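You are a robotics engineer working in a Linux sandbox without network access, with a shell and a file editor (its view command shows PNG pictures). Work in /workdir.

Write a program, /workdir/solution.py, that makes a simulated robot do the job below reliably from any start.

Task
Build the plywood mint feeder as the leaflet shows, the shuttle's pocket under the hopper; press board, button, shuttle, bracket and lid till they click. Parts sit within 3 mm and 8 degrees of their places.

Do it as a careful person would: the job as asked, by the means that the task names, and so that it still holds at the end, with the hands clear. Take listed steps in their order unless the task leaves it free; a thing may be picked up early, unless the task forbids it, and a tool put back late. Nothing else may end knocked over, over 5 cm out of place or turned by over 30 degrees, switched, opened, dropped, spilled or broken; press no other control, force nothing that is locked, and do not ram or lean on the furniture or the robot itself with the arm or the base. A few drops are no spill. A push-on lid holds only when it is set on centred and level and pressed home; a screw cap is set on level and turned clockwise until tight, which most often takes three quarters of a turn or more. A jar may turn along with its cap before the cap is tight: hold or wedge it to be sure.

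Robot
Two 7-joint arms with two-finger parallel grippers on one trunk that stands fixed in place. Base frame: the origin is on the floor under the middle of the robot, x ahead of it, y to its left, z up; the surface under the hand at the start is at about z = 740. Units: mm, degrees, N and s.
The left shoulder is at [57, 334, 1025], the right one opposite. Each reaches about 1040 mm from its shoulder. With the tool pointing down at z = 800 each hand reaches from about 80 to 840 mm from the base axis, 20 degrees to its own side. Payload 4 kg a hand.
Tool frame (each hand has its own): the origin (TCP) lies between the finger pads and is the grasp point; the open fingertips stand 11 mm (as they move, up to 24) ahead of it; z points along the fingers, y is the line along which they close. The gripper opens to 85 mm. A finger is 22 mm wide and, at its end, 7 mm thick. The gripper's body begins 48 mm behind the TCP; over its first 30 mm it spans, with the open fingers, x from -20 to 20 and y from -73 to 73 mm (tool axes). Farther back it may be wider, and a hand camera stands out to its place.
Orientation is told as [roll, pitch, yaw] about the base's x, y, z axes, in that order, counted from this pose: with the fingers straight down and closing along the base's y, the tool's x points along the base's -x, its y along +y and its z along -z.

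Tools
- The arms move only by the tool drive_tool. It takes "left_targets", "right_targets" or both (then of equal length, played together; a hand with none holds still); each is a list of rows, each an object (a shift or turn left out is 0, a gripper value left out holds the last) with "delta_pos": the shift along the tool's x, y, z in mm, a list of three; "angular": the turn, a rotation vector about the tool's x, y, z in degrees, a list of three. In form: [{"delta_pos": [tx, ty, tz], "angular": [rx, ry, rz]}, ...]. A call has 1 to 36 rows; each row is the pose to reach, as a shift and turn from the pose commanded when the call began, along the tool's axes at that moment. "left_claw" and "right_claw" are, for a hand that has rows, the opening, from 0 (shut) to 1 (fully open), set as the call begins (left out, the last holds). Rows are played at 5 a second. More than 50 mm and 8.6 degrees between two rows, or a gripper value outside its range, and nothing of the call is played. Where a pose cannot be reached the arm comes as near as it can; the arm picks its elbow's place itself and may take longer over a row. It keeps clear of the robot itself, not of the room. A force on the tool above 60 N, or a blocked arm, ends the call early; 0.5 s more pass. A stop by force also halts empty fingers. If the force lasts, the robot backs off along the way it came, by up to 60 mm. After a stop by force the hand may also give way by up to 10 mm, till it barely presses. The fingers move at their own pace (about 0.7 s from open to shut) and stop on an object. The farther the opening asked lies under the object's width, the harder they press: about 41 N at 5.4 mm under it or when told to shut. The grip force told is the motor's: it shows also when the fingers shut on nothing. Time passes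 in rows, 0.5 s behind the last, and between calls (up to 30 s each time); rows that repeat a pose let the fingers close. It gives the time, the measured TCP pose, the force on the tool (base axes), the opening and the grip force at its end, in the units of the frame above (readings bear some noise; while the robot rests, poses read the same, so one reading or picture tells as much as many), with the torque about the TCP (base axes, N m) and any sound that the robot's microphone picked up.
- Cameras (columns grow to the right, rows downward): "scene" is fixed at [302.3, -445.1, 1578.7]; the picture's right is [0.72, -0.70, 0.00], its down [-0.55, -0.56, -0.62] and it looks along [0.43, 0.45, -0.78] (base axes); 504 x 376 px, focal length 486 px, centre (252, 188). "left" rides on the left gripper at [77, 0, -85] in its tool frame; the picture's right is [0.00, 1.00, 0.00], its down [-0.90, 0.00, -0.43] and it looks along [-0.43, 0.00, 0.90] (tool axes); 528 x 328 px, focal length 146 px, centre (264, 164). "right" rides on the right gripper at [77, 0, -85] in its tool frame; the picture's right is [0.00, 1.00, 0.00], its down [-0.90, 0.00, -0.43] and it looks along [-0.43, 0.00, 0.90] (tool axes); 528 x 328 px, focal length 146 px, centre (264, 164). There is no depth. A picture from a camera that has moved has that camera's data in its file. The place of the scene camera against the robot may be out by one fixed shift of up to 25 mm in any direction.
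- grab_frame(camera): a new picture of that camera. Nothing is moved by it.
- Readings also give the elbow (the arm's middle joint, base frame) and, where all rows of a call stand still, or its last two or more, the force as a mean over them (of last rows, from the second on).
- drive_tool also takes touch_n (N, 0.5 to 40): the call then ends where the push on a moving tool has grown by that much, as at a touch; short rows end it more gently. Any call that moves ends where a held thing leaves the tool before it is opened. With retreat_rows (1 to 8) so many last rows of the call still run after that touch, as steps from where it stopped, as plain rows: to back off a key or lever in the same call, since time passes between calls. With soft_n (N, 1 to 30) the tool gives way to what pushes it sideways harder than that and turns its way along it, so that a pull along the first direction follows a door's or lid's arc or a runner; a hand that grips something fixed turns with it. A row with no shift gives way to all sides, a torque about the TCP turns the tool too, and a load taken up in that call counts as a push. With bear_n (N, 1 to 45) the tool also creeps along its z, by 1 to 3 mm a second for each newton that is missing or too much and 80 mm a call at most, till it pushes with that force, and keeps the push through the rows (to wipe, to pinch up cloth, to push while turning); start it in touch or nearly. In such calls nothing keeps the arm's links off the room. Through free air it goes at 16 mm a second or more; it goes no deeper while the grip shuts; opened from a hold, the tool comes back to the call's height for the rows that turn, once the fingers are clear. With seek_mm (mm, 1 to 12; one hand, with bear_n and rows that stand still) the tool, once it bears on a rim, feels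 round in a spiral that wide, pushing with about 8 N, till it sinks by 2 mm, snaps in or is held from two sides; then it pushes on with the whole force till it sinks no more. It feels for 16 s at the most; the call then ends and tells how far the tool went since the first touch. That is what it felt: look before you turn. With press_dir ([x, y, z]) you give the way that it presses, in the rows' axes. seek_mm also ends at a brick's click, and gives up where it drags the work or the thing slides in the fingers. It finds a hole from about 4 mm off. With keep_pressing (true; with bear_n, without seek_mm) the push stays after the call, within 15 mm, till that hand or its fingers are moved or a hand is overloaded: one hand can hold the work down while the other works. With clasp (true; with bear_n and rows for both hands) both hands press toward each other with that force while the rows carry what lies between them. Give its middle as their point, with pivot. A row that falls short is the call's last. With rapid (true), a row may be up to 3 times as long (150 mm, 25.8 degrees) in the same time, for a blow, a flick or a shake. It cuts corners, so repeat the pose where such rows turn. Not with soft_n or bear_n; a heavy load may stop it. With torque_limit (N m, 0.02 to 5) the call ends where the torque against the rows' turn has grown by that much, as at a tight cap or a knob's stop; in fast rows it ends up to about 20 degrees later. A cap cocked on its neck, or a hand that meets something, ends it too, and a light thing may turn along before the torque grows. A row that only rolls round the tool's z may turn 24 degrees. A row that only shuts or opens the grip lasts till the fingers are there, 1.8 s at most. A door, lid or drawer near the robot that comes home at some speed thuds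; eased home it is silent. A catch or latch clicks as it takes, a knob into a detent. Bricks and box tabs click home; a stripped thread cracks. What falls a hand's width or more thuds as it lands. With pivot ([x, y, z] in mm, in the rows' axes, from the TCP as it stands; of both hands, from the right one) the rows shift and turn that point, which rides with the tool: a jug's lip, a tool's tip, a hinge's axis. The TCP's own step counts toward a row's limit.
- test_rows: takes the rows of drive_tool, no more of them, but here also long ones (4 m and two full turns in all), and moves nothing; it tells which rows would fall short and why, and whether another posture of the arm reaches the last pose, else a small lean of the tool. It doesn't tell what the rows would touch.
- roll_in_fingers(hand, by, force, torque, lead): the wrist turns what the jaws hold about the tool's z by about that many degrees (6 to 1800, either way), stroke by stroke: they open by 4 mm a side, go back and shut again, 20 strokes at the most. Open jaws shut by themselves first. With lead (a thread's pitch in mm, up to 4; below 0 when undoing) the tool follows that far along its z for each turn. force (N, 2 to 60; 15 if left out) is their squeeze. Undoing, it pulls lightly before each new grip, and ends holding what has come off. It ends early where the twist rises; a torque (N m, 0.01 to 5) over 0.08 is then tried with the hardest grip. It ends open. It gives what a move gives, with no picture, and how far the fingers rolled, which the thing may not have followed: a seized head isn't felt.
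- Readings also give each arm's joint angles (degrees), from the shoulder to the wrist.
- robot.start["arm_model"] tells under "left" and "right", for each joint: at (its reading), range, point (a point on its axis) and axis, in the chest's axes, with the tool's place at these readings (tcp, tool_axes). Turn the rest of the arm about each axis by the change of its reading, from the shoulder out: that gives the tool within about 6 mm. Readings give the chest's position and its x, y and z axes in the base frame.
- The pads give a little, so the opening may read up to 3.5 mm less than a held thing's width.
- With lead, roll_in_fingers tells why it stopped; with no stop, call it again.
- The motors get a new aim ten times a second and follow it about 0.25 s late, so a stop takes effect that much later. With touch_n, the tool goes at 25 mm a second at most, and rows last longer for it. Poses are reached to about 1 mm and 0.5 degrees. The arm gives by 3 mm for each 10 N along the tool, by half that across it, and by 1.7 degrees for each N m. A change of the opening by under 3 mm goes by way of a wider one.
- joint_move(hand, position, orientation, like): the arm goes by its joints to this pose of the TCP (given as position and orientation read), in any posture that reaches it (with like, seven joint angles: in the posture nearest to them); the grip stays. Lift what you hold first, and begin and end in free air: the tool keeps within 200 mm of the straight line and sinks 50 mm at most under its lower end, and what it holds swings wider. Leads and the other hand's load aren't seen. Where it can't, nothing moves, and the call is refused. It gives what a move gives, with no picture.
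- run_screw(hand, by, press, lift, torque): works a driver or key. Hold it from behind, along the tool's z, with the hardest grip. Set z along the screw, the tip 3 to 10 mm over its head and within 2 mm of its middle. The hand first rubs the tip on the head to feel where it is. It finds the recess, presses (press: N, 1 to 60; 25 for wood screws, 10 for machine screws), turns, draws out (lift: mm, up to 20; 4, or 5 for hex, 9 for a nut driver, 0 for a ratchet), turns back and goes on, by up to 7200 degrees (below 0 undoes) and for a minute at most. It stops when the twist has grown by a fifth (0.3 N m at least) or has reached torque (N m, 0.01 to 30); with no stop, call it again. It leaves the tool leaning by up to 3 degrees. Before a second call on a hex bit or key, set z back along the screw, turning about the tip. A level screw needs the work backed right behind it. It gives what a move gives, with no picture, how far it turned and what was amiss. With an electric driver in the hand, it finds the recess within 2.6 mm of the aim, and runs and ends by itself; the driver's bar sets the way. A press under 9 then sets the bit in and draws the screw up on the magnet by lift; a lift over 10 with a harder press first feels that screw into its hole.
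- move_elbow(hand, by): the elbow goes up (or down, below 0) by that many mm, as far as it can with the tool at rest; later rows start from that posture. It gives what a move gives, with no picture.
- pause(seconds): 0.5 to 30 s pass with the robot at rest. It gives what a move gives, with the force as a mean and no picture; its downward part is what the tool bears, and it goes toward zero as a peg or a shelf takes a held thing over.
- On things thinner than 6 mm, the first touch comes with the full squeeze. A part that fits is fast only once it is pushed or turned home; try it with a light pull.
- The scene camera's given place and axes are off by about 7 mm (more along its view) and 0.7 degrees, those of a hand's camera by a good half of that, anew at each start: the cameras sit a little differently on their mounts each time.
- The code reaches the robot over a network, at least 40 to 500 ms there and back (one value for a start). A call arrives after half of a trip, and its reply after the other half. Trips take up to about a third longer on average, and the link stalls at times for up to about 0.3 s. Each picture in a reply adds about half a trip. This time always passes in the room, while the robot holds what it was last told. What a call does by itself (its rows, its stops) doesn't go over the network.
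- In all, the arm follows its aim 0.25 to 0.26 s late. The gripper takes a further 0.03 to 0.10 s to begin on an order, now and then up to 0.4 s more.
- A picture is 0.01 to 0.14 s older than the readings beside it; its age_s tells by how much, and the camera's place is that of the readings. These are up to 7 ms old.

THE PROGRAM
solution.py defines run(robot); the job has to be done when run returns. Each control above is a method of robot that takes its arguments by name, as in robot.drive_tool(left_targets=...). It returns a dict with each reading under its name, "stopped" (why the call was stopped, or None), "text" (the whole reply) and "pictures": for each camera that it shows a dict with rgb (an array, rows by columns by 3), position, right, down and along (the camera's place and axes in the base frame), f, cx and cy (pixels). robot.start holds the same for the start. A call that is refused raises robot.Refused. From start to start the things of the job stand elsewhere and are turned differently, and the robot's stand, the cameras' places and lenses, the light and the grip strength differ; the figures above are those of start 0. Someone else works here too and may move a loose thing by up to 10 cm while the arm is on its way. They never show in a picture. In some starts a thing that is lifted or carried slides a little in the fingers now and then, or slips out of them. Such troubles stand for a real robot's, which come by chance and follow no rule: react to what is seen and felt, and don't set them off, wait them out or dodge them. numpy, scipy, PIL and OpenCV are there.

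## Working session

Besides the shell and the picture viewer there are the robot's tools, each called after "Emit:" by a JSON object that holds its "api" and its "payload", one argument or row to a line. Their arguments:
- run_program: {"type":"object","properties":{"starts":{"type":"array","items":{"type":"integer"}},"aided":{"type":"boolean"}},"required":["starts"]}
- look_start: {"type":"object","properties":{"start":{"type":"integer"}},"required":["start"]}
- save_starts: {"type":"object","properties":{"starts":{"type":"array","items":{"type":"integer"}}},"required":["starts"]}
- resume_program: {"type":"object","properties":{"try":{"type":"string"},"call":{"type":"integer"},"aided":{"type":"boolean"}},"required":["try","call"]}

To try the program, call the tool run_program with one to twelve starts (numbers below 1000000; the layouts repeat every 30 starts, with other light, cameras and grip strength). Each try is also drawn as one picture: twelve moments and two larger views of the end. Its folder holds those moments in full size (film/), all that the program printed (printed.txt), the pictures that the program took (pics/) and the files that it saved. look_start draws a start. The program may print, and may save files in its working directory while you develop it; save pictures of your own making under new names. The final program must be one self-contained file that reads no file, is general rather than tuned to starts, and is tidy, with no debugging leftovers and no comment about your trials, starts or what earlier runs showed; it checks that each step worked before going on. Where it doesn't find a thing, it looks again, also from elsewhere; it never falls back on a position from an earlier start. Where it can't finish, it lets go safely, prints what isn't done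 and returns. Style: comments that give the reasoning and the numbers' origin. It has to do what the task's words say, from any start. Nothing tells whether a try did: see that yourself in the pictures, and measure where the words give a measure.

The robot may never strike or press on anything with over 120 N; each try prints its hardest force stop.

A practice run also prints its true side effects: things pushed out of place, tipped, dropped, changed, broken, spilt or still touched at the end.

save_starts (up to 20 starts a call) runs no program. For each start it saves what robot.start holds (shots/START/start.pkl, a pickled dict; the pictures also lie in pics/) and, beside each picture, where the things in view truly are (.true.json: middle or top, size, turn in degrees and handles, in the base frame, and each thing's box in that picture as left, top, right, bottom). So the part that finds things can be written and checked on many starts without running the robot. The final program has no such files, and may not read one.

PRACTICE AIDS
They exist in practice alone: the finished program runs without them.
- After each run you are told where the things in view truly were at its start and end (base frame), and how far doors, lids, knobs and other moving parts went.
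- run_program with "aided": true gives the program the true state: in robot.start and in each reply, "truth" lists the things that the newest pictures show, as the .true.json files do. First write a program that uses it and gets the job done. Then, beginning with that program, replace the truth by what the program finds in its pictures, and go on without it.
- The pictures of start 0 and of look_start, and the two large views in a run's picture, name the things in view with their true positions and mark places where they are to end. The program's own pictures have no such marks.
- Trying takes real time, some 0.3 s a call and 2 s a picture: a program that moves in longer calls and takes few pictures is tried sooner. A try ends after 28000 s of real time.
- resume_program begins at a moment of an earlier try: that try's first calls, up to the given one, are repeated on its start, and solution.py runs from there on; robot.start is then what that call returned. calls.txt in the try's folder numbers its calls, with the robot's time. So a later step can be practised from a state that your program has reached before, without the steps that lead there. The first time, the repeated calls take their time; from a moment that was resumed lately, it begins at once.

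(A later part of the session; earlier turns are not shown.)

```bash
cd /workdir; cat src/a_geom.py src/b_parts.py
```

```text
"""Builds the plywood mint feeder with two arms and their hand cameras.

Every thing on the mat has a small solid model. The models are matched to the pictures, first by
colour and then by their edges, and the same models keep the hands clear of the work.
"""
import collections
import contextlib
import functools
import itertools
import math

import cv2
import numpy as np
from scipy import ndimage
from scipy.spatial import ConvexHull
from scipy.spatial.transform import Rotation

# ---------------------------------------------------------------------------
# Poses: 4 x 4 matrices, in mm and degrees
# ---------------------------------------------------------------------------

UP = np.array([0.0, 0.0, 1.0])
TOOL_DOWN = np.diag([-1.0, 1.0, -1.0, 1.0])  # the tool at orientation [0, 0, 0]


def shift(x=0.0, y=0.0, z=0.0):
    pose = np.eye(4)
    pose[:3, 3] = x, y, z
    return pose


def turn(x=0.0, y=0.0, z=0.0):
    """The rotation with this rotation vector."""
    pose = np.eye(4)
    pose[:3, :3] = cv2.Rodrigues(np.radians([x, y, z]))[0]
    return pose


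def twist(six):
    return shift(*six[:3]) @ turn(*six[3:6])


def inv(pose):
    out = np.eye(4)
    out[:3, :3] = pose[:3, :3].T
    out[:3, 3] = -pose[:3, :3].T @ pose[:3, 3]
    return out


def apply(pose, points):
    return np.asarray(points, float) @ pose[:3, :3].T + pose[:3, 3]


def rotvec(pose):
    return Rotation.from_matrix(pose[:3, :3]).as_rotvec(degrees=True)


def gap(a, b):
    """Distance and angle between two poses."""
    return np.linalg.norm(a[:3, 3] - b[:3, 3]), np.linalg.norm(rotvec(inv(a) @ b))


def heading(pose):
    return math.degrees(math.atan2(pose[1, 0], pose[0, 0]))


def lean(pose):
    """Angle between the pose's z and the vertical."""
    return math.degrees(math.acos(np.clip(pose[2, 2], -1, 1)))


def wrap(angle):
    return (angle + 180.0) % 360.0 - 180.0


def unit(v):
    return v / np.maximum(np.linalg.norm(v, axis=-1, keepdims=True), 1e-9)


def swing(a, b):
    """The shortest rotation that takes the unit vector a to b."""
    axis = np.cross(a, b)
    if np.linalg.norm(axis) < 1e-6:
        axis = np.cross(a, np.eye(3)[np.argmin(np.abs(a))])
    return turn(*(unit(axis) * math.degrees(math.acos(np.clip(np.dot(a, b), -1, 1)))))


def between(a, b, share):
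    """The pose that share of the way from a to b."""
    out = a @ turn(*(rotvec(inv(a) @ b) * share))
    out[:3, 3] = a[:3, 3] + share * (b[:3, 3] - a[:3, 3])
    return out


# ---------------------------------------------------------------------------
# Shapes: convex solids with convex holes, which rays can be cast at
# ---------------------------------------------------------------------------

MAT, WOOD, BURNT, ORANGE, RED, WHITE, BLUE, GREEN, BLACK, STEEL, GREY, GLASS, HAND = range(13)


def circle(radius, x=0.0, y=0.0, corners=24):
    """A polygon with the circle's mean radius."""
    angles = 2 * np.pi * np.arange(corners) / corners
    radius = radius * (1 + (np.pi / corners) ** 2 / 3)
    return np.c_[x + radius * np.cos(angles), y + radius * np.sin(angles)]


def rectangle(length, width, x=0.0, y=0.0, radius=0.0):
    points = []
    for k, (sx, sy) in enumerate(((1, 1), (-1, 1), (-1, -1), (1, -1))):
        for angle in np.radians(90 * k + np.linspace(0, 90, 5)) if radius else [0.0]:
            points.append((x + sx * (length / 2 - radius) + radius * np.cos(angle),
                           y + sy * (width / 2 - radius) + radius * np.sin(angle)))
    return np.array(points)


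class Solid:
    """A convex outline (anticlockwise) drawn from z0 to z1, where it may have become another."""

    def __init__(self, outline, z0, z1, material=MAT, upper=None, side=None, holes=(), pose=None):
        pose = np.eye(4) if pose is None else pose
        count = len(outline)
        low = apply(pose, np.c_[outline, np.full(count, z0)])
        high = apply(pose, np.c_[outline if upper is None else upper, np.full(count, z1)])
        low_next, high_next = np.roll(low, -1, 0), np.roll(high, -1, 0)
        sides = unit(np.cross(low_next - low + high_next - high, high - low))
        top = np.tile(pose[:3, 2], (count, 1))
        self.normals = np.r_[sides, -top[:1], top[:1]]
        self.offsets = (self.normals * np.r_[low, low[:1], high[:1]]).sum(1)
        self.side = material if side is None else side
        self.materials = np.r_[np.full(count, self.side), material, material]
        self.corners = np.r_[low, high]
        self.centre = self.corners.mean(0)
        self.radius = np.linalg.norm(self.corners - self.centre, axis=1).max()
        self.holes = holes
        # An edge is its two ends and the normals of the two faces that meet in it.
        self.edges = np.concatenate([np.stack([low, low_next, sides, -top], 1),
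                                     np.stack([high, high_next, sides, top], 1),
                                     np.stack([low, high, sides, np.roll(sides, 1, 0)], 1)])
        for hole in holes:
            edges = hole.edges.copy()
            edges[:, 2] *= -1
            edges[2 * len(edges) // 3:, 3] *= -1
            self.edges = np.r_[self.edges, edges]

    def span(self, origin, rays):
        """Where the rays enter and leave the convex body, and through which faces."""
        rate = rays @ self.normals.T
        rate[np.abs(rate) < 1e-9] = 1e-9
        reach = (self.offsets - self.normals @ origin) / rate
        entry, leave = np.where(rate < 0, reach, -1e9), np.where(rate > 0, reach, 1e9)
        face_in, face_out, rows = entry.argmax(1), leave.argmin(1), np.arange(len(rays))
        return entry[rows, face_in], leave[rows, face_out], face_in, face_out

    def cast(self, origin, rays):
        near, far, face, _ = self.span(origin, rays)
        normal, material = self.normals[face], self.materials[face]
        for hole in self.holes:
            hole_near, hole_far, _, face = hole.span(origin, rays)
            through = (hole_near <= near + 1e-3) & (hole_far > near)
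            near = np.where(through, hole_far + 1e-3, near)
            normal[through], material[through] = -hole.normals[face[through]], self.side
        return np.where((near < far) & (near > 0), near, np.inf), normal, material

    def depth_of(self, points):
        """How far the points lie outside (below 0: inside); holes count as filled."""
        return (points @ self.normals.T - self.offsets).max(1)

    def buries(self, points):
        """Which points lie over 2 mm deep in the material."""
        return np.all([self.depth_of(points) < -2] + [hole.depth_of(points) > 2 for hole in self.holes], axis=0)


class Shape:
    def __init__(self, *solids):
        self.solids = solids
        self.edges = np.concatenate([s.edges for s in solids])
        self.corners = np.concatenate([s.corners for s in solids])
        self.low, self.high = self.corners.min(0), self.corners.max(0)
        self.centre = (self.low + self.high) / 2
        self.radius = np.linalg.norm(self.corners - self.centre, axis=1).max()

    def depth_of(self, points):
        return np.min([solid.depth_of(points) for solid in self.solids], axis=0)

    def boxes(self, points, margin=0.0):
        """Which points lie in its bounding box, widened by the margin."""
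        return ((points > self.low - margin) & (points < self.high + margin)).all(1)

    def surface(self, spacing):
        """Points on the surface; `spacing` tells how far apart, for a solid of a given radius."""
        points = [self.corners]
        for solid in self.solids:
            step = spacing(solid.radius)
            for a, b, c in solid.corners[ConvexHull(solid.corners).simplices]:
                count = int(max(np.linalg.norm(b - a), np.linalg.norm(c - a)) / step * 2) + 2
                s, t = np.mgrid[0:1:count * 1j, 0:1:count * 1j].reshape(2, -1, 1)
                face = (a + s * (b - a) + t * (c - a))[(s + t <= 1.001).ravel()]
                points.append(face[np.unique(np.round(face / step), axis=0, return_index=True)[1]])
        points = np.concatenate(points)
        return points[np.unique(np.round(points / (0.75 * spacing(0))), axis=0, return_index=True)[1]]

    def skin(self):
        """Points close enough that nothing 6 mm thick passes between them."""
        return self.surface(lambda radius: 4.0 if radius < 30 else 6.0 if radius < 50 else 8.0)

    def fine_skin(self):
        return self.surface(lambda _: 2.0)


def cast(scene, origin, rays):
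    """First hits of unit rays in a list of (shape, pose): distance, normal, material, list index."""
    distance, normal = np.full(len(rays), np.inf), np.tile(UP, (len(rays), 1))
    material, owner = np.full(len(rays), MAT), np.full(len(rays), -1)

    def aimed_at(body, start, directions):
        towards = body.centre - start
        return towards @ towards - np.maximum(directions @ towards, 0) ** 2 <= body.radius ** 2

    for index, (shape, pose) in enumerate(scene):
        start, local = apply(inv(pose), origin), rays @ pose[:3, :3]
        if not aimed_at(shape, start, local).any():
            continue
        for solid in shape.solids:
            rows = np.flatnonzero(aimed_at(solid, start, local))
            if len(rows):
                far, faces, stuff = solid.cast(start, local[rows])
                first = far < distance[rows]
                rows = rows[first]
                distance[rows], normal[rows] = far[first], faces[first] @ pose[:3, :3].T
                material[rows], owner[rows] = stuff[first], index
    return distance, normal, material, owner


# ---------------------------------------------------------------------------
# The kit. Sizes are measured from close pictures of the parts, to about 0.3 mm. Each frame has
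# its origin in the part's foot and its axes along those of the finished feeder.
# ---------------------------------------------------------------------------

ON_EDGE = turn(*[120 / 3 ** 0.5] * 3)  # draws an outline in the y-z plane, and its depth along x


def rod(radius, z0, z1, material=MAT, x=0.0, y=0.0, **more):
    return Solid(circle(radius, x, y, 24 if radius > 4 else 12), z0, z1, material, **more)


def block(length, width, z0, z1, material=MAT, x=0.0, y=0.0, radius=0.0, **more):
    return Solid(rectangle(length, width, x, y, radius), z0, z1, material, **more)


def outline_round(*point_lists):
    points = np.concatenate(point_lists)
    return points[ConvexHull(points).vertices]


def arc(radius, first, last, count, x=0.0, y=0.0):
    angles = np.radians(np.linspace(first, last, count))
    return np.c_[x + radius * np.cos(angles), y + radius * np.sin(angles)]


GOOD, FAIR, POOR = 0.0, 1.5, 3.0  # what counts against a pinch


class Pinch:
    """Where the pads may close on a part: the middle between them, the line and the width.

    The fingertips go `depth` past the middle. With no line, any line across the part's z will do.
    A `thin` wall is squeezed with about half of the full force.
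    """

    def __init__(self, middle, line, width, depth, cost=GOOD, thin=False):
        self.middle, self.width, self.depth = np.array(middle, float), width, depth
        self.line = None if line is None else np.array(line, float)
        self.cost, self.thin = cost, thin


class Kind:
    """A sort of thing: its shape, the colour that it is found by and how it can be gripped.

    `folds` is 0 for a round thing, 2 for one that is the same after a half turn, else 1.
    """

    def __init__(self, name, shape, colour, folds=1, pinches=(), rests=()):
        self.name, self.shape, self.colour, self.folds = name, shape, colour, folds
        self.pinches = pinches
        self.rests = rests or [np.eye(4)]  # as it is laid out; first, as on the bare mat

    def filling(self):
        """Points spread evenly through it."""
        steps = [np.linspace(a, b, 25) for a, b in zip(self.shape.low, self.shape.high)]
        cells = np.stack(np.meshgrid(*steps), -1).reshape(-1, 3)
        return cells[self.shape.depth_of(cells) < 0]

    def weight(self):
        """Where its weight is, roughly."""
        return self.filling.mean(0)

    def falls(self):
        """The other ways it can come to lie: on the faces of its hull that its weight is over."""
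        shape, weight = self.shape, self.weight
        faces = ConvexHull(shape.corners).equations
        heights = -(faces[:, :3] @ weight + faces[:, 3])
        downs, poses = [-UP], []
        for face, height in sorted(zip(faces, heights), key=lambda pair: pair[1]):
            down = face[:3]
            turns = range(0, 360, 360 // self.folds if self.folds else 5)
            same = np.array([apply(turn(z=angle), down) for angle in turns])
            if (faces[:, :3] @ (weight + height * down) + faces[:, 3]).max() < 0.05 \
                    and (same @ np.array(downs).T).max() < math.cos(math.radians(20)):
                downs.append(down)
                poses.append(shift(z=-face[3]) @ swing(down, -UP))
        return poses

    def leans(self):
        """Attitudes all round, some 30 degrees apart, for a thing that has fallen against another."""
        spins = range(0, 360 // self.folds if self.folds else 1, 45)
        return [self.grounded(turn(y=angle) @ turn(z=spin))
                for angle in (25, 50, 75, 105, 130, 155) for spin in spins]

    def grounded(self, pose):
        """That attitude, with the middle over the origin and the lowest point at z = 0."""
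        lowest = apply(pose, self.shape.corners)[:, 2].min()
        return shift(*-apply(pose, self.shape.centre)[:2], -lowest) @ pose


X_LINE, Y_LINE = (1, 0, 0), (0, 1, 0)

BASE = Kind("base", Shape(
    block(190, 140, 0, 15, WOOD, radius=8, side=BURNT,
          holes=[block(6.4, 32.4, 4, 15, x=x, y=34) for x in (-76, 76)]),
    rod(21, 15, 17, ORANGE, -31, 22, holes=[rod(19.3, 15, 17, x=-31, y=22)]),
    rod(15, 15, 25, BLACK, 52, -36, holes=[rod(10.8, 15, 25, x=52, y=-36)]),
    block(29, 18, 15, 59, ORANGE, 5.5, 53, holes=[block(24.5, 14, 49, 59, x=5.5, y=53)]),
    *[rod(radius, z0, z1, BLACK, x, y) for x in (-69, -7) for y in (-20, -52)
      for radius, z0, z1 in ((3.5, 15, 19), (1.3, 19, 23))]),
    WOOD, pinches=[Pinch((5.5, 53, 42), Y_LINE, 18, 12), Pinch((5.5, 53, 42), X_LINE, 29, 12, FAIR)])

BOARD = Kind("board", Shape(
    block(72, 54, 0, 1.6, BLACK,
          holes=[rod(2.1, 0, 1.6, x=x, y=y) for x in (-31, 31) for y in (-16, 16)]),
    block(15.4, 12, 1.6, 8.2, STEEL, -29.8, -1.6),
    *[block(46.6, 6, 1.6, 10, BLACK, y=y) for y in (-23.8, 23.8)]),
    BLACK, pinches=[Pinch((x, 0, 4), Y_LINE, 54, 4, FAIR if x else GOOD) for x in (0, -16, 16)])

BUTTON = Kind("button", Shape(
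    rod(10, 0, 10, BLACK), rod(15.3, 10, 17.6, BLACK), rod(11.6, 17.6, 20.5, RED),
    Solid(circle(11.6), 20.5, 23, RED, upper=circle(5))),
    RED, 0, [Pinch((0, 0, 14), None, 30.6, 2.5)])

# The glossy rim is as pale as the mat, and the edge of the floor inside never shows.
CUP = Kind("cup", Shape(
    Solid(circle(18), 0, 24.5, GREEN, upper=circle(21.9),
          holes=[Solid(circle(1), 2, 24.5, upper=circle(20.6))]),
    rod(22.3, 24.5, 30, MAT, side=GREEN, holes=[rod(20.6, 24.5, 30)])),
    GREEN, 0, [Pinch((0, 0, 26), None, 44.7, 6, thin=True)])

SERVO = Kind("servo", Shape(
    block(22.5, 12, 0, 22, BLUE), block(32, 12, 16.2, 18.1, BLUE),
    rod(5, 22, 29.5, BLUE, -5.5), rod(2.3, 29.5, 34, WHITE, -5.5)),
    BLUE, pinches=[Pinch((0, 0, 17), Y_LINE, 12, 4.5), Pinch((0, 0, 17), X_LINE, 32, 4.5, FAIR)])

WALL = Kind("wall", Shape(
    Solid(rectangle(58, 58, 0, 40), -3, 3, WOOD, side=BURNT, pose=ON_EDGE,
          holes=[rod(11, -3, 3, y=40, pose=ON_EDGE)]),
    Solid(outline_round(rectangle(20, 6, 0, 72), rectangle(15.5, 9, 0, 73.5)), -3, 3, WOOD,
          side=BURNT, pose=ON_EDGE),
    Solid(rectangle(32, 11, 0, 5.5), -3, 3, WOOD, side=BURNT, pose=ON_EDGE)),
    WOOD, 2, [Pinch((0, 0, 62), X_LINE, 6, 8), Pinch((0, 0, 54), Y_LINE, 58, 8, FAIR)],
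    # It can't stand on its tab, but does in the rack, whose slots end 4 mm over the mat.
    rests=[shift(z=3) @ turn(y=90), shift(z=4)])

DECK = Kind("deck", Shape(
    block(176, 58, 0, 6, WOOD, radius=5, side=BURNT,
          holes=[block(6.6, 20.6, 0, 6, x=-76), block(6.6, 20.6, 0, 6, x=76),
                 rod(12.5, 0, 6, x=-22, y=-4), rod(7, 0, 6, y=19)]),
    *[rod(2.9, 6, 14, WOOD, 58, y, side=BURNT) for y in (5, -13)]),
    WOOD, pinches=[Pinch((x, 0, 3), Y_LINE, 58, 5, FAIR if x else GOOD) for x in (0, -20, 20, -45, 45)],
    # It may lie on its 12 mm stand, or hang off it with an end or with a long side.
    rests=[np.eye(4), shift(z=12), shift(z=9) @ turn(y=6), shift(z=9) @ turn(y=-6),
           shift(z=10) @ turn(x=19), shift(z=10) @ turn(x=-19)])

SHUTTLE = Kind("shuttle", Shape(
    Solid(outline_round(arc(15.3, -148, -54, 9, 22, -23), arc(47.3, -46.3, 34.4, 14),
                        arc(7.8, 115, 210, 8)), 0, 4.8, WHITE, holes=[rod(11.7, 0, 4.8, x=22, y=-23)]),
    rod(7.4, 4.8, 17.6, WHITE)),
    WHITE, pinches=[Pinch((0, 0, 12), None, 15, 5.5)])

BRACKET = Kind("bracket", Shape(
    rod(17.5, 7, 21, ORANGE, holes=[rod(15.5, 8, 21), rod(11.7, 7, 8.01)]),
    block(16, 34, 0, 20, ORANGE, 36, radius=2, holes=[rod(3.2, 0, 20, x=36, y=y) for y in (-9, 9)]),
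    block(14, 14, 7, 16, ORANGE, 22.5)),
    ORANGE, pinches=[Pinch((36, 0, 12), Y_LINE, 34, 5.5)],
    rests=[shift(z=-4.4) @ turn(y=-8.5), np.eye(4)])  # the ring's weight tips it off its block

TUBE = Kind("tube", Shape(rod(14, 0, 60, GLASS), rod(14, 60, 71.5, GREEN), rod(14, 71.5, 85, GLASS)),
            GREEN, 0, [Pinch((0, 0, z), None, 28, 12, cost, True) for z, cost in ((62, GOOD), (45, FAIR))])

LID = Kind("lid", Shape(rod(16.7, 0, 11.8, RED)), RED, 0, [Pinch((0, 0, 6), None, 33.5, 5, thin=True)])

# Things that are no part of the feeder, and stay where they are.
LEAFLET = Kind("leaflet", Shape(
    Solid(np.array([(-96.0, 0), (96, 0), (39, 265)]), -210, 210, WHITE, pose=ON_EDGE)), WHITE)
RACK = Kind("rack", Shape(block(100, 68, 0, 15, GREY, radius=5)), GREY, 2)
STAND = Kind("deck stand", Shape(block(10, 38, 0, 12, GREY, -50), block(10, 38, 0, 12, GREY, 50),
                                 block(90, 12, 0, 4, GREY)), GREY, 2)
PAD = Kind("bracket pad", Shape(block(26, 26, 0, 6.5, GREY)), GREY, 2)


# ---------------------------------------------------------------------------
# The hand, in its tool frame: the data sheet's figures, the rest measured from the other camera
# ---------------------------------------------------------------------------

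def tip_reach(opening):
    """How far the fingertips stand ahead of the TCP: 11 mm open and 24 shut, on a 57 mm link."""
    return math.sqrt(57.15 ** 2 - (opening / 2 - 5.5) ** 2) - 32.6


@functools.lru_cache(None)
def hand_shape(opening):
    """The hand at a whole number of mm of opening. The first four solids are the two fingers."""
    inner, tip = opening / 2, tip_reach(opening)
    knee = (inner + 31, tip - 46)
    outer = math.hypot(60, 0.45 * inner)  # the outer links' elbows spread from 60 to 63 mm
    fingers, links = [], []
    for side in (1, -1):
        def plate(half, *corners):
            return Solid(outline_round(np.array(corners) * (side, 1)), -half, half, HAND, pose=ON_EDGE)

        fingers += [plate(11, (inner, tip), (inner + 7.5, tip), (inner + 7.5, tip - 38), (inner, tip - 38)),
                    plate(11, (inner + 7.5, tip - 6), (inner + 14, tip - 8), (inner + 14, tip - 38),
                          (inner + 7.5, tip - 38))]
        links += [plate(14, (inner, tip - 38), (inner + 16, tip - 38), knee, (inner + 31, tip - 58),
                        (inner + 2, tip - 52)),
                  plate(20, (inner + 2, tip - 46), (inner + 16, tip - 44), (22, -78), (6, -84)),
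                  plate(13, knee, (inner + 35, tip - 54), (outer + 6, -92), (30, -100),
                        (inner + 18, tip - 54))]
    palm = np.array([(20.0, -48), (-20, -48), (-41, -78), (-38, -100), (38, -100), (41, -78)])
    return Shape(*fingers, *links, Solid(outline_round(palm), -21, 21, HAND, pose=ON_EDGE),
                 rod(39, -190, -98, HAND), block(28, 36, -128, -78, HAND, -44))


# These ride behind or round the camera, so they are in the way but never in its picture.
WRIST = Shape(block(66, 46, -128, -79, HAND, 69), block(50, 112, -192, -124, HAND, 61),
              rod(47, -340, -190, HAND))
```

```bash
cd /workdir; cat src/c_vision.py
```

```text
# ---------------------------------------------------------------------------
# Pictures
# ---------------------------------------------------------------------------

# The colours below are measured in pictures that were scaled to give the mat the first of them.
TYPICAL = np.array([(105, 125, 90), (180, 148, 89), (65, 50, 32), (165, 82, 26), (180, 52, 39),
                    (205, 202, 172), (42, 56, 110), (34, 84, 36), (45, 43, 33), (160, 155, 128),
                    (62, 61, 52), (140, 158, 123), (25, 25, 22)], float)  # of a face that looks up

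# For each material, in light and in shade: the mean, spread and correlations of colour_features.
COLOUR_CLOUDS = (
    (MAT, (-0.15, -0.29, 4.78), (0.02, 0.03, 0.14), (0.22, 0.09, 0.19)),
    (WOOD, (0.18, -0.46, 4.98), (0.03, 0.04, 0.15), (-0.49, -0.25, 0.31)),
    (WOOD, (0.20, -0.47, 4.44), (0.04, 0.05, 0.19), (-0.44, -0.02, 0.07)),
    (BURNT, (0.21, -0.31, 4.18), (0.04, 0.06, 0.19), (-0.30, -0.09, 0.15)),
    (BURNT, (0.15, -0.41, 3.72), (0.14, 0.19, 0.33), (-0.61, -0.49, 0.27)),
    (ORANGE, (0.63, -0.90, 4.28), (0.10, 0.21, 0.33), (-0.75, -0.69, 0.56)),
    (RED, (1.03, -0.23, 4.46), (0.19, 0.06, 0.24), (-0.63, -0.62, 0.67)),
    (WHITE, (0.01, -0.16, 5.29), (0.03, 0.03, 0.16), (-0.22, -0.02, 0.20)),
    (BLUE, (-0.20, 0.46, 4.23), (0.12, 0.28, 0.33), (-0.84, 0.60, -0.47)),
    (GREEN, (-0.69, -0.64, 3.79), (0.25, 0.16, 0.42), (0.91, 0.70, 0.75)),
    (BLACK, (0.04, -0.19, 3.97), (0.06, 0.07, 0.50), (-0.08, -0.05, 0.30)),
    (STEEL, (0.03, -0.17, 4.95), (0.05, 0.06, 0.43), (-0.48, -0.15, 0.51)),
    (GREY, (0.02, -0.12, 4.21), (0.03, 0.03, 0.18), (0.06, 0.01, 0.22)),
    (GLASS, (-0.11, -0.22, 4.63), (0.03, 0.04, 0.16), (0.40, 0.12, 0.20)),
)

# Gloss and shade make one material look like another; that counts for so much.
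ALIKE = np.eye(HAND + 1, dtype=np.float32)
ALIKE[WOOD, BURNT] = ALIKE[BLACK, BURNT] = ALIKE[BURNT, GREY] = ALIKE[STEEL, GREY] = 0.5
ALIKE[BURNT, WOOD] = ALIKE[BLACK, STEEL] = ALIKE[WHITE, STEEL] = ALIKE[GREY, BLACK] = 0.7
ALIKE[BURNT, BLACK] = ALIKE[BLACK, GREY] = ALIKE[STEEL, WHITE] = 1.0
ALIKE[MAT, GLASS] = ALIKE[GLASS, MAT] = ALIKE[STEEL, BLACK] = 0.3


def colour_features(rgb):
    """Redness, blueness and brightness, as logarithms; the 12 tames the grain of dark pixels."""
    red, green, blue = np.moveaxis(np.log(rgb + 12.0), -1, 0)
    return np.stack([red - green, blue - green, (red + green + blue) / 3], -1)


def material_shares(rgb):
    """For each colour, how likely each material is."""
    features = colour_features(rgb).reshape(-1, 3).astype(np.float32)
    odds = np.zeros((HAND + 1, len(features)), np.float32)
    for material, mean, spread, (a, b, c) in COLOUR_CLOUDS:
        cloud = np.outer(spread, spread) * [[1, a, b], [a, 1, c], [b, c, 1]]
        root = np.linalg.cholesky(np.linalg.inv(cloud)).astype(np.float32)
        far = (((features - np.float32(mean)) @ root) ** 2).sum(1)
        odds[material] += np.prod(np.diag(root)) * (1 + far / 8) ** -5.5  # Student's t, 8 degrees
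    odds /= odds.sum(0) + 0.1  # the rest is for colours that nothing of the kit has
    return (ALIKE @ odds).reshape(len(ALIKE), *rgb.shape[:-1])


class Lens:
    """What is learnt about one hand's camera: the error of its mount and its colour of the mat."""

    def __init__(self):
        self.error = np.eye(4)
        self.mat = None


def picture_pose(picture):
    pose = shift(*picture["position"])
    u, _, v = np.linalg.svd(np.c_[picture["right"], picture["down"], picture["along"]])
    pose[:3, :3] = u @ v
    return pose


class View:
    """One picture of a hand's camera, in colours that are evened out by those of the mat."""

    def __init__(self, picture, lens, tool, opening, load=()):
        """`load` has the corners of a held thing that is only in the way, in the tool's frame."""
        self.lens, self.tool, self.stated = lens, tool, picture_pose(picture)
        self.blinds = [solid.corners for solid in hand_shape(round(np.clip(opening, 0, 85))).solids] + list(load)
        self.focal, self.middle = picture["f"], np.array([picture["cx"], picture["cy"]]) - 0.5
        rgb = np.asarray(picture["rgb"], np.float32)
        self.size = np.array(rgb.shape[1::-1])
        self.rgb = rgb * np.float32(TYPICAL[MAT] / self.mat_colour(rgb))
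        self.claims = {}

    def mat_colour(self, rgb):
        """The first picture is taken from high up, where the mat fills the middle of the view."""
        rows, columns = rgb.shape[:2]
        if self.lens.mat is None:
            middle = rgb[rows // 5:rows // 2, columns // 4:-columns // 4]
            self.lens.mat = np.median(middle.reshape(-1, 3), 0)
        sample = rgb[::4, ::4].reshape(-1, 3)
        off = np.abs(colour_features(sample) - colour_features(self.lens.mat))
        mat = sample[(off < (0.07, 0.1, 0.5)).all(1)]
        return np.median(mat, 0) if len(mat) > len(sample) // 20 else self.lens.mat

    @property
    def pose(self):
        return self.stated @ self.lens.error

    def project(self, points):
        """Pixels; what lies behind the camera comes out far outside the picture."""
        local = apply(inv(self.pose), points)
        pixels = local[..., :2] / np.maximum(local[..., 2:], 1) * self.focal + self.middle
        return np.where(local[..., 2:] > 1, pixels, -1e4)

    def rays(self, pixels):
        local = np.c_[(pixels - self.middle) / self.focal, np.ones(len(pixels))]
        return unit(local) @ self.pose[:3, :3].T

    def cast(self, scene, pixels):
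        return cast(scene, self.pose[:3, 3], self.rays(pixels))

    def scale(self, point):
        """Pixels for each mm at that point."""
        return self.focal / max(apply(inv(self.pose), point)[2], 20)

    def sample(self, image, pixels):
        pixels = np.float32(pixels)
        return cv2.remap(image, pixels[..., 0], pixels[..., 1], cv2.INTER_LINEAR)

    def render(self, scene):
        """Material and list index of what each pixel should show, in blocks of 2 x 2 pixels."""
        grid = np.stack(np.meshgrid(*[np.arange(0.5, n, 2) for n in self.size]), -1)
        _, _, material, owner = self.cast(scene, grid.reshape(-1, 2))
        return [cv2.resize(np.int16(image).reshape(grid.shape[:2]), tuple(self.size),
                           interpolation=cv2.INTER_NEAREST) for image in (material, owner)]

    def clear(self):
        """1 where the camera's own hand is not in the way. The links are only roughly known."""
        mask = np.ones(self.size[::-1], np.uint8)
        for index, corners in enumerate(self.blinds):
            pixels = self.project(apply(self.tool, corners))
            if pixels.min() > -1e4:
                outline = cv2.convexHull(np.int32(np.round(pixels)))
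                cv2.fillConvexPoly(mask, outline, 0)
                cv2.polylines(mask, [outline], True, 0, 3 if index < 4 else 9)
        mask[:4] = mask[-4:] = mask[:, :4] = mask[:, -4:] = 0
        return mask

    def shows(self, points):
        pixels = np.clip(np.round(self.project(points)), 0, self.size - 1).astype(int)
        return self.clear[pixels[..., 1], pixels[..., 0]] > 0

    def shares(self):
        return material_shares(self.rgb)

    def unclaimed(self, things):
        """1 where the picture shows something else than the hand and these things."""
        mask = self.clear.copy()
        for thing in things:
            key = (thing.kind.name, thing.pose.tobytes())
            if key not in self.claims:
                material, owner = self.render([thing.body])
                agrees = np.take_along_axis(self.shares, material[None], 0)[0] > 0.4
                claim = (owner == 0) & (agrees | (thing.kind is LEAFLET))  # it pictures every part
                self.claims[key] = cv2.dilate(np.uint8(claim), np.ones((3, 3), np.uint8)) > 0
            mask[self.claims[key]] = 0
        return np.float32(mask)

    def expected_edges(self, shape, pose, others, spacing):
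        """Points along the shape's edges that should show, each with the direction across the edge
        in the picture and the step in colour that is expected there."""
        edges, eye = shape.edges, apply(inv(pose), self.pose[:3, 3])
        facing = np.einsum("ij,ikj->ki", eye - edges[:, :2].mean(1), edges[:, 2:]) > 0
        sharp = (edges[:, 2] * edges[:, 3]).sum(1) < SMOOTH
        ends = apply(pose, edges[(facing[0] != facing[1]) | (sharp & facing[0]), :2])
        ends = ends[apply(inv(self.pose), ends)[..., 2].min(1) > 5]
        along = np.diff(self.project(ends), axis=1)[:, 0]
        lengths = np.minimum(np.linalg.norm(along, axis=1), 600) + 1e-6
        marks = np.arange(spacing / 2, lengths.sum(), spacing)
        which = np.searchsorted(np.cumsum(lengths), marks)
        back = (np.cumsum(lengths)[which] - marks) / lengths[which]
        points = ends[which, 1] + back[:, None] * (ends[which, 0] - ends[which, 1])
        keep = self.shows(points)
        points, across = points[keep], unit(along[which][keep])[:, ::-1] * (-1, 1)
        # An edge counts if it is in front, and is the strongest within 1.5 pixels.
        beside = self.project(points) + np.array([-1.5, -0.2, 0.2, 1.5])[:, None, None] * across
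        far, normal, material, owner = self.cast([(shape, pose), *others], beside.reshape(-1, 2))
        far, material, owner = far.reshape(4, -1), material.reshape(4, -1), owner.reshape(4, -1)
        normal = normal.reshape(4, -1, 3)
        same = (material[1:] == material[:-1]) & ((normal[1:] * normal[:-1]).sum(2) > SMOOTH)
        steps = np.diff(TYPICAL[material] * (0.65 + 0.35 * np.clip(normal[..., 2:], 0, 1)), axis=0)
        size = np.linalg.norm(steps, axis=2) * ~same
        distance = np.linalg.norm(points - self.pose[:3, 3], axis=1)
        own = np.where(owner[1:3] == 0, far[1:3], np.inf).min(0)
        keep = (np.abs(own - distance) < 2.5 + distance / self.focal) & (far[1:3].min(0) > own - 2) \
            & (size[1] > 14) & (same[::2] | (size[::2] + 20 < 0.9 * size[1])).all(0)
        return points[keep], across[keep], steps[1, keep]

    def edges(self, shape, pose, others, reach):
        """The expected edge points with how far off, in pixels, and how clear each is in the picture."""
        spacing = np.clip(self.scale(apply(pose, shape.centre)) * shape.radius / 25, 1, 4)
        points, across, step = self.expected_edges(shape, pose, others, spacing)
        if not len(points):
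            return points, across, np.zeros(0), np.zeros(0)
        places = np.arange(-reach - 1.5, reach + 1.51, 0.5)
        lines = self.project(points)[:, None] + places[:, None] * across[:, None]
        along = across[:, None, ::-1] * (1, -1)
        profile = sum(self.sample(self.rgb, lines + side * along) for side in (-0.7, 0, 0.7)) / 3
        rise, places = profile[:, 4:] - profile[:, :-4], places[2:-2]
        size = np.linalg.norm(rise, axis=2)
        peak = (size[:, 1:-1] >= size[:, :-2]) & (size[:, 1:-1] > size[:, 2:])
        fitting = (rise * unit(step)[:, None]).sum(2)[:, 1:-1] > 0.3 * size[:, 1:-1]
        # A step much stronger than the expected one is no better a match for that.
        strength = np.minimum(size[:, 1:-1] / np.clip(0.4 * np.linalg.norm(step, axis=1), 16, 45)[:, None], 1.5)
        merit = peak * fitting * strength * np.exp(-0.8 * (places[1:-1] / reach) ** 2)
        rows, best = np.arange(len(points)), merit.argmax(1)
        before, at, after = (size[rows, best + k] for k in range(3))
        off = places[best + 1] + 0.25 * np.clip((before - after) / np.minimum(before - 2 * at + after, -1e-6), -1, 1)
        clarity = np.clip(1.5 * (peak * fitting * strength)[rows, best] - 0.3, 0, 1)
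        return points, across, off, clarity


SMOOTH = 0.68  # faces that differ by under 47 degrees show no edge between them


def edge_equations(view, shape, pose, others, reach, frame):
    """Least squares for one view. The unknowns are the shift and turn of the shape in that frame, and
    those of the camera on its mount."""
    points, across, off, clarity = view.edges(shape, pose, others, reach)
    local = apply(inv(view.pose), points)
    # How a pixel moves across its edge as the point moves in the camera's frame.
    rate = np.c_[across, -(across * local[:, :2]).sum(1) / local[:, 2]] * view.focal / local[:, 2:]
    moved, lever = rate @ view.pose[:3, :3].T @ frame[:3, :3], apply(inv(frame), points)
    slope = np.c_[moved, np.radians(np.cross(lever, moved)), -rate, -np.radians(np.cross(local, rate))]
    # Neighbouring points share their errors: a view is worth 60 points of 0.3 pixels at most.
    weight = clarity / (1 + (off / max(0.4, reach / 3)) ** 2) / 0.3 ** 2 * 60 / (60 + len(off))
    return slope.T @ (slope * weight[:, None]), slope.T @ (weight * off)


def centred(shape, pose):
    """The robot's axes, at the shape's centre."""
    return shift(*apply(pose, shape.centre))


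def nudged(pose, change, frame):
    return frame @ twist(change) @ inv(frame) @ pose


def fit(shape, pose, views, doubt, others=(), reaches=(6, 4, 3, 2, 2), frame=None):
    """Moves the pose till the shape's edges lie on those in the views.

    `doubt` is how far the given pose may be out, in shifts along and turns about the frame's axes.
    Each round looks for the edges within its reach, in pixels.
    """
    frame = centred(shape, pose) if frame is None else frame
    trust, change = np.maximum(doubt, 1e-3) ** -2.0, np.zeros(6)
    for reach in reaches:
        system, pull, now = np.diag(trust), -trust * change, nudged(pose, change, frame)
        for view in views:
            matrix, vector = edge_equations(view, shape, now, others, reach, frame @ shift(*change[:3]))
            system, pull = system + matrix[:6, :6], pull + vector[:6]
        change += np.linalg.solve(system, pull)
    return nudged(pose, change, frame)


def calibrate(things, doubts, views, reaches):
    """Fits the things and the mounts of the cameras together. A mount may be out by some 5 mm and
    0.4 degrees; that shows because the views look at the same things from many sides."""
    lenses = list(dict.fromkeys(view.lens for view in views))
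    trust = np.maximum(np.concatenate([*doubts, *[(5, 5, 5, 0.4, 0.4, 0.4)] * len(lenses)]), 1e-3) ** -2.0
    firsts, count = [thing.pose for thing in things], len(things)
    change = np.array([np.zeros(6)] * count + [np.r_[each.error[:3, 3], rotvec(each.error)] for each in lenses])
    for reach in reaches:
        system, pull = np.diag(trust), -trust * change.ravel()
        for (k, thing), view in itertools.product(enumerate(things), views):
            others = [other.body for other in things if other is not thing]
            matrix, vector = edge_equations(view, *thing.body, others, reach, centred(*thing.body))
            rows = np.r_[6 * k + np.arange(6), 6 * (count + lenses.index(view.lens)) + np.arange(6)]
            system[np.ix_(rows, rows)] += matrix
            pull[rows] += vector
        change += np.linalg.solve(system, pull).reshape(-1, 6)
        for thing, first, six in zip(things, firsts, change):
            thing.pose = nudged(first, six, centred(thing.kind.shape, first))
        for lens, six in zip(lenses, change[count:]):
            lens.error = twist(six)


def pixels_round(view, shape, pose, margin):
    """Some 50 by 50 clear pixels in the box round the shape, widened by that share, and the area of each."""
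    corners = view.project(apply(pose, shape.corners))
    spare = margin * np.ptp(np.clip(corners, 0, view.size), axis=0).max()
    low, high = (np.int32(np.clip(end, 0, view.size - 1)) for end in (corners.min(0) - spare, corners.max(0) + spare))
    step = max(1, int((high - low).max() + 1) // 50)
    pixels = np.mgrid[low[0]:high[0] + 1:step, low[1]:high[1] + 1:step].reshape(2, -1).T
    return pixels[view.clear[pixels[:, 1], pixels[:, 0]] > 0], step ** 2


def match(shape, pose, views, others=()):
    """How well the views bear the pose out, from 0 to 1: by the edges found in their places and by
    the colours between them."""
    found = count = alike = area = 0.0
    for view in views:
        _, _, off, clarity = view.edges(shape, pose, others, 2)
        found, count = found + (clarity * np.exp(-off ** 2)).sum(), count + len(off)
        pixels, each = pixels_round(view, shape, pose, 0)
        _, _, material, owner = view.cast([(shape, pose), *others], pixels)
        own = owner == 0
        shares = material_shares(view.rgb[pixels[own, 1], pixels[own, 0]])
        alike += shares[material[own], np.arange(own.sum())].sum() * each
        area += own.sum() * each
    return found / (count + 5), alike / (area + 5)


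def coverage(shape, pose, colour, views, others):
    """The share that the shape accounts for of what has its colour round it and is nothing else."""
    own = stray = 0.0
    for view in views:
        pixels, each = pixels_round(view, shape, pose, 0.5)
        _, _, material, owner = view.cast([(shape, pose), *others], pixels)
        shares = view.shares[:, pixels[:, 1], pixels[:, 0]]
        beyond = np.maximum(0, shares[colour] - shares[material, np.arange(len(pixels))])
        own, stray = own + shares[colour, owner == 0].sum() * each, stray + beyond[owner != 0].sum() * each
    return (own + 1) / (own + stray + 1)
```

```bash
cd /workdir; cat src/d_search.py
```

```text
# ---------------------------------------------------------------------------
# Finding things
# ---------------------------------------------------------------------------

TABLE = 740.0  # the height of the mat, from the robot's data sheet
CELL = 4.0  # of the maps of the table, which cover all that the arms reach
MAP_X, MAP_Y = np.meshgrid(np.arange(120, 1160, CELL), np.arange(-760, 760, CELL), indexing="ij")


def cell_of(points):
    rows = np.clip(np.round((points[..., 0] - MAP_X[0, 0]) / CELL), 0, MAP_X.shape[0] - 1)
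    columns = np.clip(np.round((points[..., 1] - MAP_Y[0, 0]) / CELL), 0, MAP_X.shape[1] - 1)
    return rows.astype(int), columns.astype(int)


class Thing:
    """A kind of thing at a pose. While it is `lost`, the pose is only where it was last, if anywhere.

    `seat` is its pose in the base's frame once it is built in. One that has `strayed` may have tumbled.
    `moves` counts how often it has been set aside, and `taken_at` is where it was last picked up.
    """

    def __init__(self, kind, pose=None):
        self.kind, self.pose, self.seat, self.taken_at = kind, pose, None, None
        self.lost, self.strayed, self.moves = pose is None, False, 0

    @property
    def body(self):
        return self.kind.shape, self.pose

    @property
    def middle(self):
        return apply(self.pose, self.kind.shape.centre)


def bodies(things):
    return [thing.body for thing in things]


@functools.lru_cache(64)
def height_of(shape, pose_bytes):
    eye = np.array([600.0, 0.0, 1e6])  # so far up that its rays are as good as plumb
    rays = unit(np.stack([MAP_X, MAP_Y, np.full(MAP_X.shape, TABLE)], -1).reshape(-1, 3) - eye)
    far = cast([(shape, np.frombuffer(pose_bytes).reshape(4, 4))], eye, rays)[0]
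    return np.float32(np.maximum(eye[2] + rays[:, 2] * far, TABLE)).reshape(MAP_X.shape)


def height_map(things):
    heights = np.full(MAP_X.shape, TABLE, np.float32)
    for thing in things:
        heights = np.maximum(heights, height_of(thing.kind.shape, thing.pose.tobytes()))
    return heights


def colour_map(material, views, masks, heights):
    """How much the views agree that this material is at that height over each cell."""
    points = np.stack([MAP_X, MAP_Y, heights + 0 * MAP_X], -1)
    total, weights = 0.0, 0.03  # a tenth of what a view from 270 mm weighs
    for view, mask in zip(views, masks):
        pixels = view.project(points)
        weight = view.sample(mask, pixels) * (view.focal / np.linalg.norm(points - view.pose[:3, 3], axis=2)) ** 2
        total, weights = total + weight * view.sample(view.shares[material], pixels), weights + weight
    return total / weights


def mat_area(views):
    """The cells of the mat, without a rim of 12 mm. Nothing beyond it belongs to the job."""
    green = colour_map(MAT, views, [view.unclaimed([]) for view in views], TABLE) > 0.4
    labels, count = ndimage.label(ndimage.binary_opening(green, iterations=3))
    area = np.zeros(MAP_X.shape, np.uint8)
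    if count:
        largest = labels == 1 + np.argmax(np.bincount(labels.ravel())[1:])
        cv2.fillConvexPoly(area, cv2.convexHull(np.int32(np.argwhere(largest)[:, ::-1])), 1)
    return ndimage.binary_erosion(area, iterations=3)


def best_views(views, masks, point, radius, count):
    """The views that show the most of a ball there, and in the most detail."""
    ball = point + 0.6 * radius * np.r_[np.eye(3)[:2], -np.eye(3)[:2], np.zeros((1, 3))]
    worth = [view.sample(mask, view.project(ball)[None]).mean() / np.linalg.norm(point - view.pose[:3, 3])
             for view, mask in zip(views, masks)]
    return [k for k in np.argsort(worth)[::-1][:count] if worth[k] > 0]


class Patch:
    """A small, coarse cut-out of a view, in which a drawn shape is slid over its colours."""

    def __init__(self, view, mask, point, kind, slides):
        self.view, self.kind = view, kind
        centre = view.project(point)
        ball = point + kind.shape.radius * unit(np.array(list(itertools.product((-1, 0, 1), repeat=3))))
        half = np.clip(np.abs(view.project(ball) - centre).max(), 4, 400)
        step = max(1.0, half / 18)
        moves = np.clip((view.project(point + slides) - centre) / step, -30, 30)
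        inner = int(half / step) + 3
        spare = int(np.abs(moves).max()) + 2
        self.moves = moves + spare
        grid = centre + step * np.mgrid[-inner - spare:inner + spare + 1, -inner - spare:inner + spare + 1].T
        self.rays = view.rays(grid[spare:-spare, spare:-spare].reshape(-1, 2))
        self.side = 2 * inner + 1

        def cut(image):
            return view.sample(cv2.blur(image, (round(step), round(step))), grid)

        self.mask = cut(mask)
        self.colours = {material: cut(view.shares[material] * mask)
                        for solid in kind.shape.solids for material in set(solid.materials)}

    def score(self, pose):
        """For each slide: the area whose colour fits, less that which doesn't and less the thing's
        own colour in a band around it. Also the whole area."""
        _, _, material, owner = cast([(self.kind.shape, pose)], self.view.pose[:3, 3], self.rays)
        material, inside = material.reshape(self.side, -1), np.uint8(owner == 0).reshape(self.side, -1)
        band = cv2.dilate(inside, np.ones((7, 7), np.uint8)) - cv2.dilate(inside, np.ones((3, 3), np.uint8))
        total = -0.5 * cv2.matchTemplate(self.mask, np.float32(inside), cv2.TM_CCORR)
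        for each, colour in self.colours.items():
            stencil = 1.5 * inside * (material == each) - 0.7 * band * (each == self.kind.colour)
            total += cv2.matchTemplate(colour, np.float32(stencil), cv2.TM_CCORR)
        return self.view.sample(total, self.moves[None])[0], inside.sum()


def doubt_of(kind, pose, place, loose=False):
    """How far a pose may be out. What lies plainly as it was laid out has only three freedoms."""
    plain = not loose and lean(pose) < 1.5 and kind not in (DECK, BRACKET, WALL)
    spin = kind.folds > 0 or not plain
    return np.array([place, place, 0, 0, 0, 2.0 * place * spin] if plain else
                    [place, place, 0.7 * place, 1.5 * place, 1.5 * place, 2.0 * place])


def merit(kind, pose, views, things):
    """One figure for what `match` gives. Right poses get over 0.4 in a close view. Only about two
    thirds of the clear tube's edges ever show, which is made up for."""
    edges, colours = match(kind.shape, pose, views, bodies(things))
    return edges * (0.4 + 0.6 * colours) * (1.5 if kind is TUBE else 1)


def buried_share(points, things):
    """The share of the points that is in the table or in things. Cup, tube and rack have hollows that
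    the models lack."""
    buried = points[:, 2] < TABLE - 2
    for thing in things:
        local = apply(inv(thing.pose), points)
        if thing.kind not in (CUP, TUBE, RACK) and thing.kind.shape.boxes(local).any():
            buried |= np.any([solid.buries(local) for solid in thing.kind.shape.solids], axis=0)
    return buried.mean()


def fallen_merit(kind, pose, views, things):
    """The merit of a pose that may be anywhere, when all else is known.

    One that is sunk into other things or hidden by them has few edges to prove, so it must also account
    for its colour and be neither buried nor afloat.
    """
    points = apply(pose, kind.shape.skin)
    buried = max(buried_share(points, things), buried_share(apply(pose, kind.filling[::11]), things))
    afloat = max(0, (points[:, 2] - height_map(things)[cell_of(points)]).min() - 4)
    explained = coverage(kind.shape, pose, kind.colour, views, bodies(things))
    return merit(kind, pose, views, things) * min(1, explained + 0.1) / (1 + 8 * buried + afloat / 10)


def refit(kind, pose, views, things, loose, doubt=4, rating=merit):
    """The pose near this one that the views bear out best, and its merit."""
    pose = fit(kind.shape, pose, views, doubt_of(kind, pose, doubt, loose), bodies(things),
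               [max(2, share * doubt) for share in (2, 1.5, 1, 0.7, 0, 0)])
    return pose, rating(kind, pose, views, things)


def flipped(kind, pose, axis):
    """The pose after a half turn about the thing's own x, y or z axis. The tube is known by its band."""
    middle = kind.shape.solids[1].centre if kind is TUBE else kind.shape.centre
    return pose @ shift(*middle) @ turn(*180 * np.eye(3)[axis]) @ shift(*-middle)


def lid_way_up(pose, view):
    """The lid's outline is the same upside down. Its top is evenly red, with the darkest spots at
    over 0.7 of the brightest; on its hollow side the inner wall brings that under 0.5. From less than
    35 degrees over its face, that can't be told."""
    sight = unit(apply(inv(pose), view.pose[:3, 3]) - LID.shape.centre)[2]
    spots = np.concatenate([circle(radius) for radius in (5, 9, 12.5)])
    spots = apply(pose, np.c_[spots, np.full(len(spots), LID.shape.high[2] * (sight > 0))])
    dark, bright = np.percentile(view.sample(view.rgb[..., 0], view.project(spots)[None]), [8, 85])
    return flipped(LID, pose, 0) if abs(sight) > 0.57 and (dark < 0.6 * bright) == (sight > 0) else pose


def find_leaflet(views, area):
    """The leaflet is the largest pale patch on the mat, and its foot is that patch's long near edge."""
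    pale = (colour_map(WHITE, views, [view.unclaimed([]) for view in views], TABLE) > 0.3) & area
    labels, count = ndimage.label(ndimage.binary_opening(ndimage.binary_closing(pale, iterations=2)))
    sizes = np.bincount(labels.ravel())[1:]
    if not count or sizes.max() * CELL ** 2 < 100 ** 2:
        return None
    cells = np.c_[MAP_X.ravel(), MAP_Y.ravel(), np.zeros(MAP_X.size)][labels.ravel() == 1 + sizes.argmax()]
    options = []
    for yaw in range(-150, -29, 2):
        across, back, _ = apply(turn(z=-yaw), cells).T
        front = np.percentile(back, 0.5)
        foot = across[back < front + 20]
        middle = np.percentile(foot, [2, 98]).mean()
        options.append((len(foot), turn(z=yaw) @ shift(middle, front - LEAFLET.shape.low[1], TABLE)))
    pose = max(options, key=lambda option: option[0])[1]
    return fit(LEAFLET.shape, pose, views, (10, 10, 0, 0, 0, 3), reaches=(8, 5, 3))


def seeds(kind, views, masks, area, ground, fallen):
    """The cells over which the views show the most of the thing's colour."""
    shape = kind.shape
    marks = [(kind.colour, next(solid.centre[2] for solid in shape.solids if kind.colour in solid.materials))]
    if fallen:  # it lies low then, and the button may show nothing but its black back
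        marks += [(kind.colour, 6.0)] + [(BLACK, 10.0)] * (kind is BUTTON)
    signs = np.max([ndimage.gaussian_filter(colour_map(colour, views, masks, ground + level) * area,
                                            min(0.35 * shape.radius, 50) / CELL) for colour, level in marks], axis=0)
    peaks = np.argwhere((signs == ndimage.maximum_filter(signs, size=5)) & (signs > max(0.25 * signs.max(), 0.01)))
    return sorted(map(tuple, peaks), key=lambda cell: -signs[cell])[:4]


def guesses_at(kind, rest, foot, views, masks):
    """For each heading of the thing in that attitude: how well its colours fit near the foot, and where."""
    shape = kind.shape
    span = np.linspace(-1, 1, 21) * max(14, 0.5 * shape.radius)
    slides = np.stack(np.meshgrid(span, span, [0.0]), -1).reshape(-1, 3)
    middle = foot + apply(rest, shape.centre) * UP
    patches = [Patch(views[k], masks[k], middle, kind, slides) for k in best_views(views, masks, middle, shape.radius, 4)]
    level = lean(rest) < 1 or lean(rest) > 179
    for yaw in range(0, 360 if not level else 360 // kind.folds if kind.folds else 1, 12) if patches else ():
        pose = turn(z=yaw) @ rest
        pose = shift(*middle - apply(pose, shape.centre)) @ pose
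        scores, areas = zip(*[patch.score(pose) for patch in patches])
        scores = np.sum(scores, axis=0) / (sum(areas) + 10)
        yield scores.max(), shift(*slides[scores.argmax()]) @ pose


def search(kind, views, things, area, falls=None):
    """The pose in the area that the views bear out best, and its merit; the things are known.

    The thing is taken to lie as it was laid out, or else in one of the attitudes `falls`, on the mat
    or on top of other things.
    """
    shape, fallen = kind.shape, falls is not None
    masks = [view.unclaimed(things) for view in views]
    ground = ndimage.grey_opening(height_map(things), size=5) if fallen else np.full(MAP_X.shape, TABLE)
    guesses = []
    for cell in seeds(kind, views, masks, area, ground, fallen):
        for height, rest in itertools.product({TABLE, round(ground[cell])}, falls if fallen else kind.rests):
            guesses += guesses_at(kind, rest, np.array([MAP_X[cell], MAP_Y[cell], height]), views, masks)
    tried, best = [], (None, 0.0)
    for score, pose in sorted(guesses, key=lambda guess: -guess[0]):
        if len(tried) == (10 if fallen else 5) or score < 0.02:
            break
        if any(gap(pose, other)[0] < 0.4 * shape.radius and gap(pose, other)[1] < 18 for other in tried):
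            continue
        tried.append(pose)
        middle = apply(pose, shape.centre)
        near = [views[k] for k in best_views(views, masks, middle, shape.radius, 6)]
        if near:
            wide = max(3.0, min(9.0, 0.12 * shape.radius * near[0].scale(middle)))
            pose = fit(shape, pose, near, doubt_of(kind, pose, 6, fallen), bodies(things),
                       (wide, wide, 0.7 * wide, 3, 2, 2))
            best = max(best, (pose, (fallen_merit if fallen else merit)(kind, pose, near, things)), key=lambda pair: pair[1])
    return best


def shake(kind, best, views, things):
    """Tries poses round the best (pose, merit) so far, since what lies on or between other things is at
    no height or angle that could be guessed.

    Most tries are a little askew, and moved toward what is under them. The rest are the other way round,
    since a thing's ends may look alike from afar, or on another of its faces.
    """
    chance, heights, centre = np.random.default_rng(0), height_map(things), kind.shape.centre
    faces = itertools.cycle(kind.rests[:1] + kind.falls)
    for number in range(80):
        pose = best[0]
        if number % 8 == 0:
            pose = flipped(kind, pose, number % 3)
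        elif number % 8 == 4:
            face = next(faces)
            pose = swing(pose[:3, :3] @ face[2, :3], UP) @ pose
            pose = shift(*apply(best[0], centre) - apply(pose, centre)) @ pose
        else:
            pose = nudged(pose, chance.normal(0, (4, 4, 4, 12, 12, 8)), centred(kind.shape, pose))
            points = apply(pose, kind.shape.skin)
            pose = shift(z=chance.random() * min(20, (heights[cell_of(points)] - points[:, 2]).max())) @ pose
        best = max(best, refit(kind, pose, views, things, True, 5, fallen_merit), key=lambda pair: pair[1])
    return best[0]


def search_fallen(kind, views, things, area, likely):
    """The best pose and its merit for a thing that may have fallen, or may be near a likely pose.

    A pose with more freedom always fits a little better, so each kind of pose has to beat the plainer
    ones by a margin: as it was laid out, lying on another face, leaning, and then anyhow.
    """
    masks = [view.unclaimed(things) + np.float32(0.1) * view.clear for view in views]

    def near(pose):
        return [views[k] for k in best_views(views, masks, apply(pose, kind.shape.centre), kind.shape.radius, 4)]

    def better(best, pose, margin):
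        worth = 0.0 if pose is None else fallen_merit(kind, pose, near(pose), things)
        return (pose, worth) if worth > best[1] + margin else best

    best = better((None, 0.0), search(kind, views, things, area)[0], 0)
    for pose in likely:
        best = better(best, refit(kind, pose, near(pose), things, True)[0], 0.05)
    for falls, enough in ((kind.rests + kind.falls, 0.7), (kind.leans, 0.55)):
        if best[1] < enough:
            best = better(best, search(kind, views, things, area, falls)[0], 0.08)
    if best[0] is None:
        return best
    return better(best, shake(kind, best, near(best[0]), things), 0.08 if lean(best[0]) < 12 else 0.01)


def flat_on(base, kind, things):
    """The poses, 12 mm and 15 degrees apart, at which a thing has room to lie on the base's plate."""
    flat = kind.grounded(kind.rests[0])
    poses = (base.pose @ shift(x, y, BASE.shape.solids[0].corners[:, 2].max()) @ turn(z=yaw) @ flat
             for x, y, yaw in itertools.product(range(-60, 61, 12), range(-36, 37, 12), range(0, 360, 15)))
    return [pose for pose in poses if clearance(apply(pose, kind.shape.skin[::4]), things) > -3]


def bottom_of(kind, pose):
    return apply(pose, kind.shape.corners)[:, 2].min()


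def on_mat(kind, pose):
    """Heights are only seen to about 2 mm: what comes that near to the mat is taken to touch it."""
    rise = bottom_of(kind, pose) - TABLE
    return shift(z=-rise) @ pose if rise < 2.5 else pose
```

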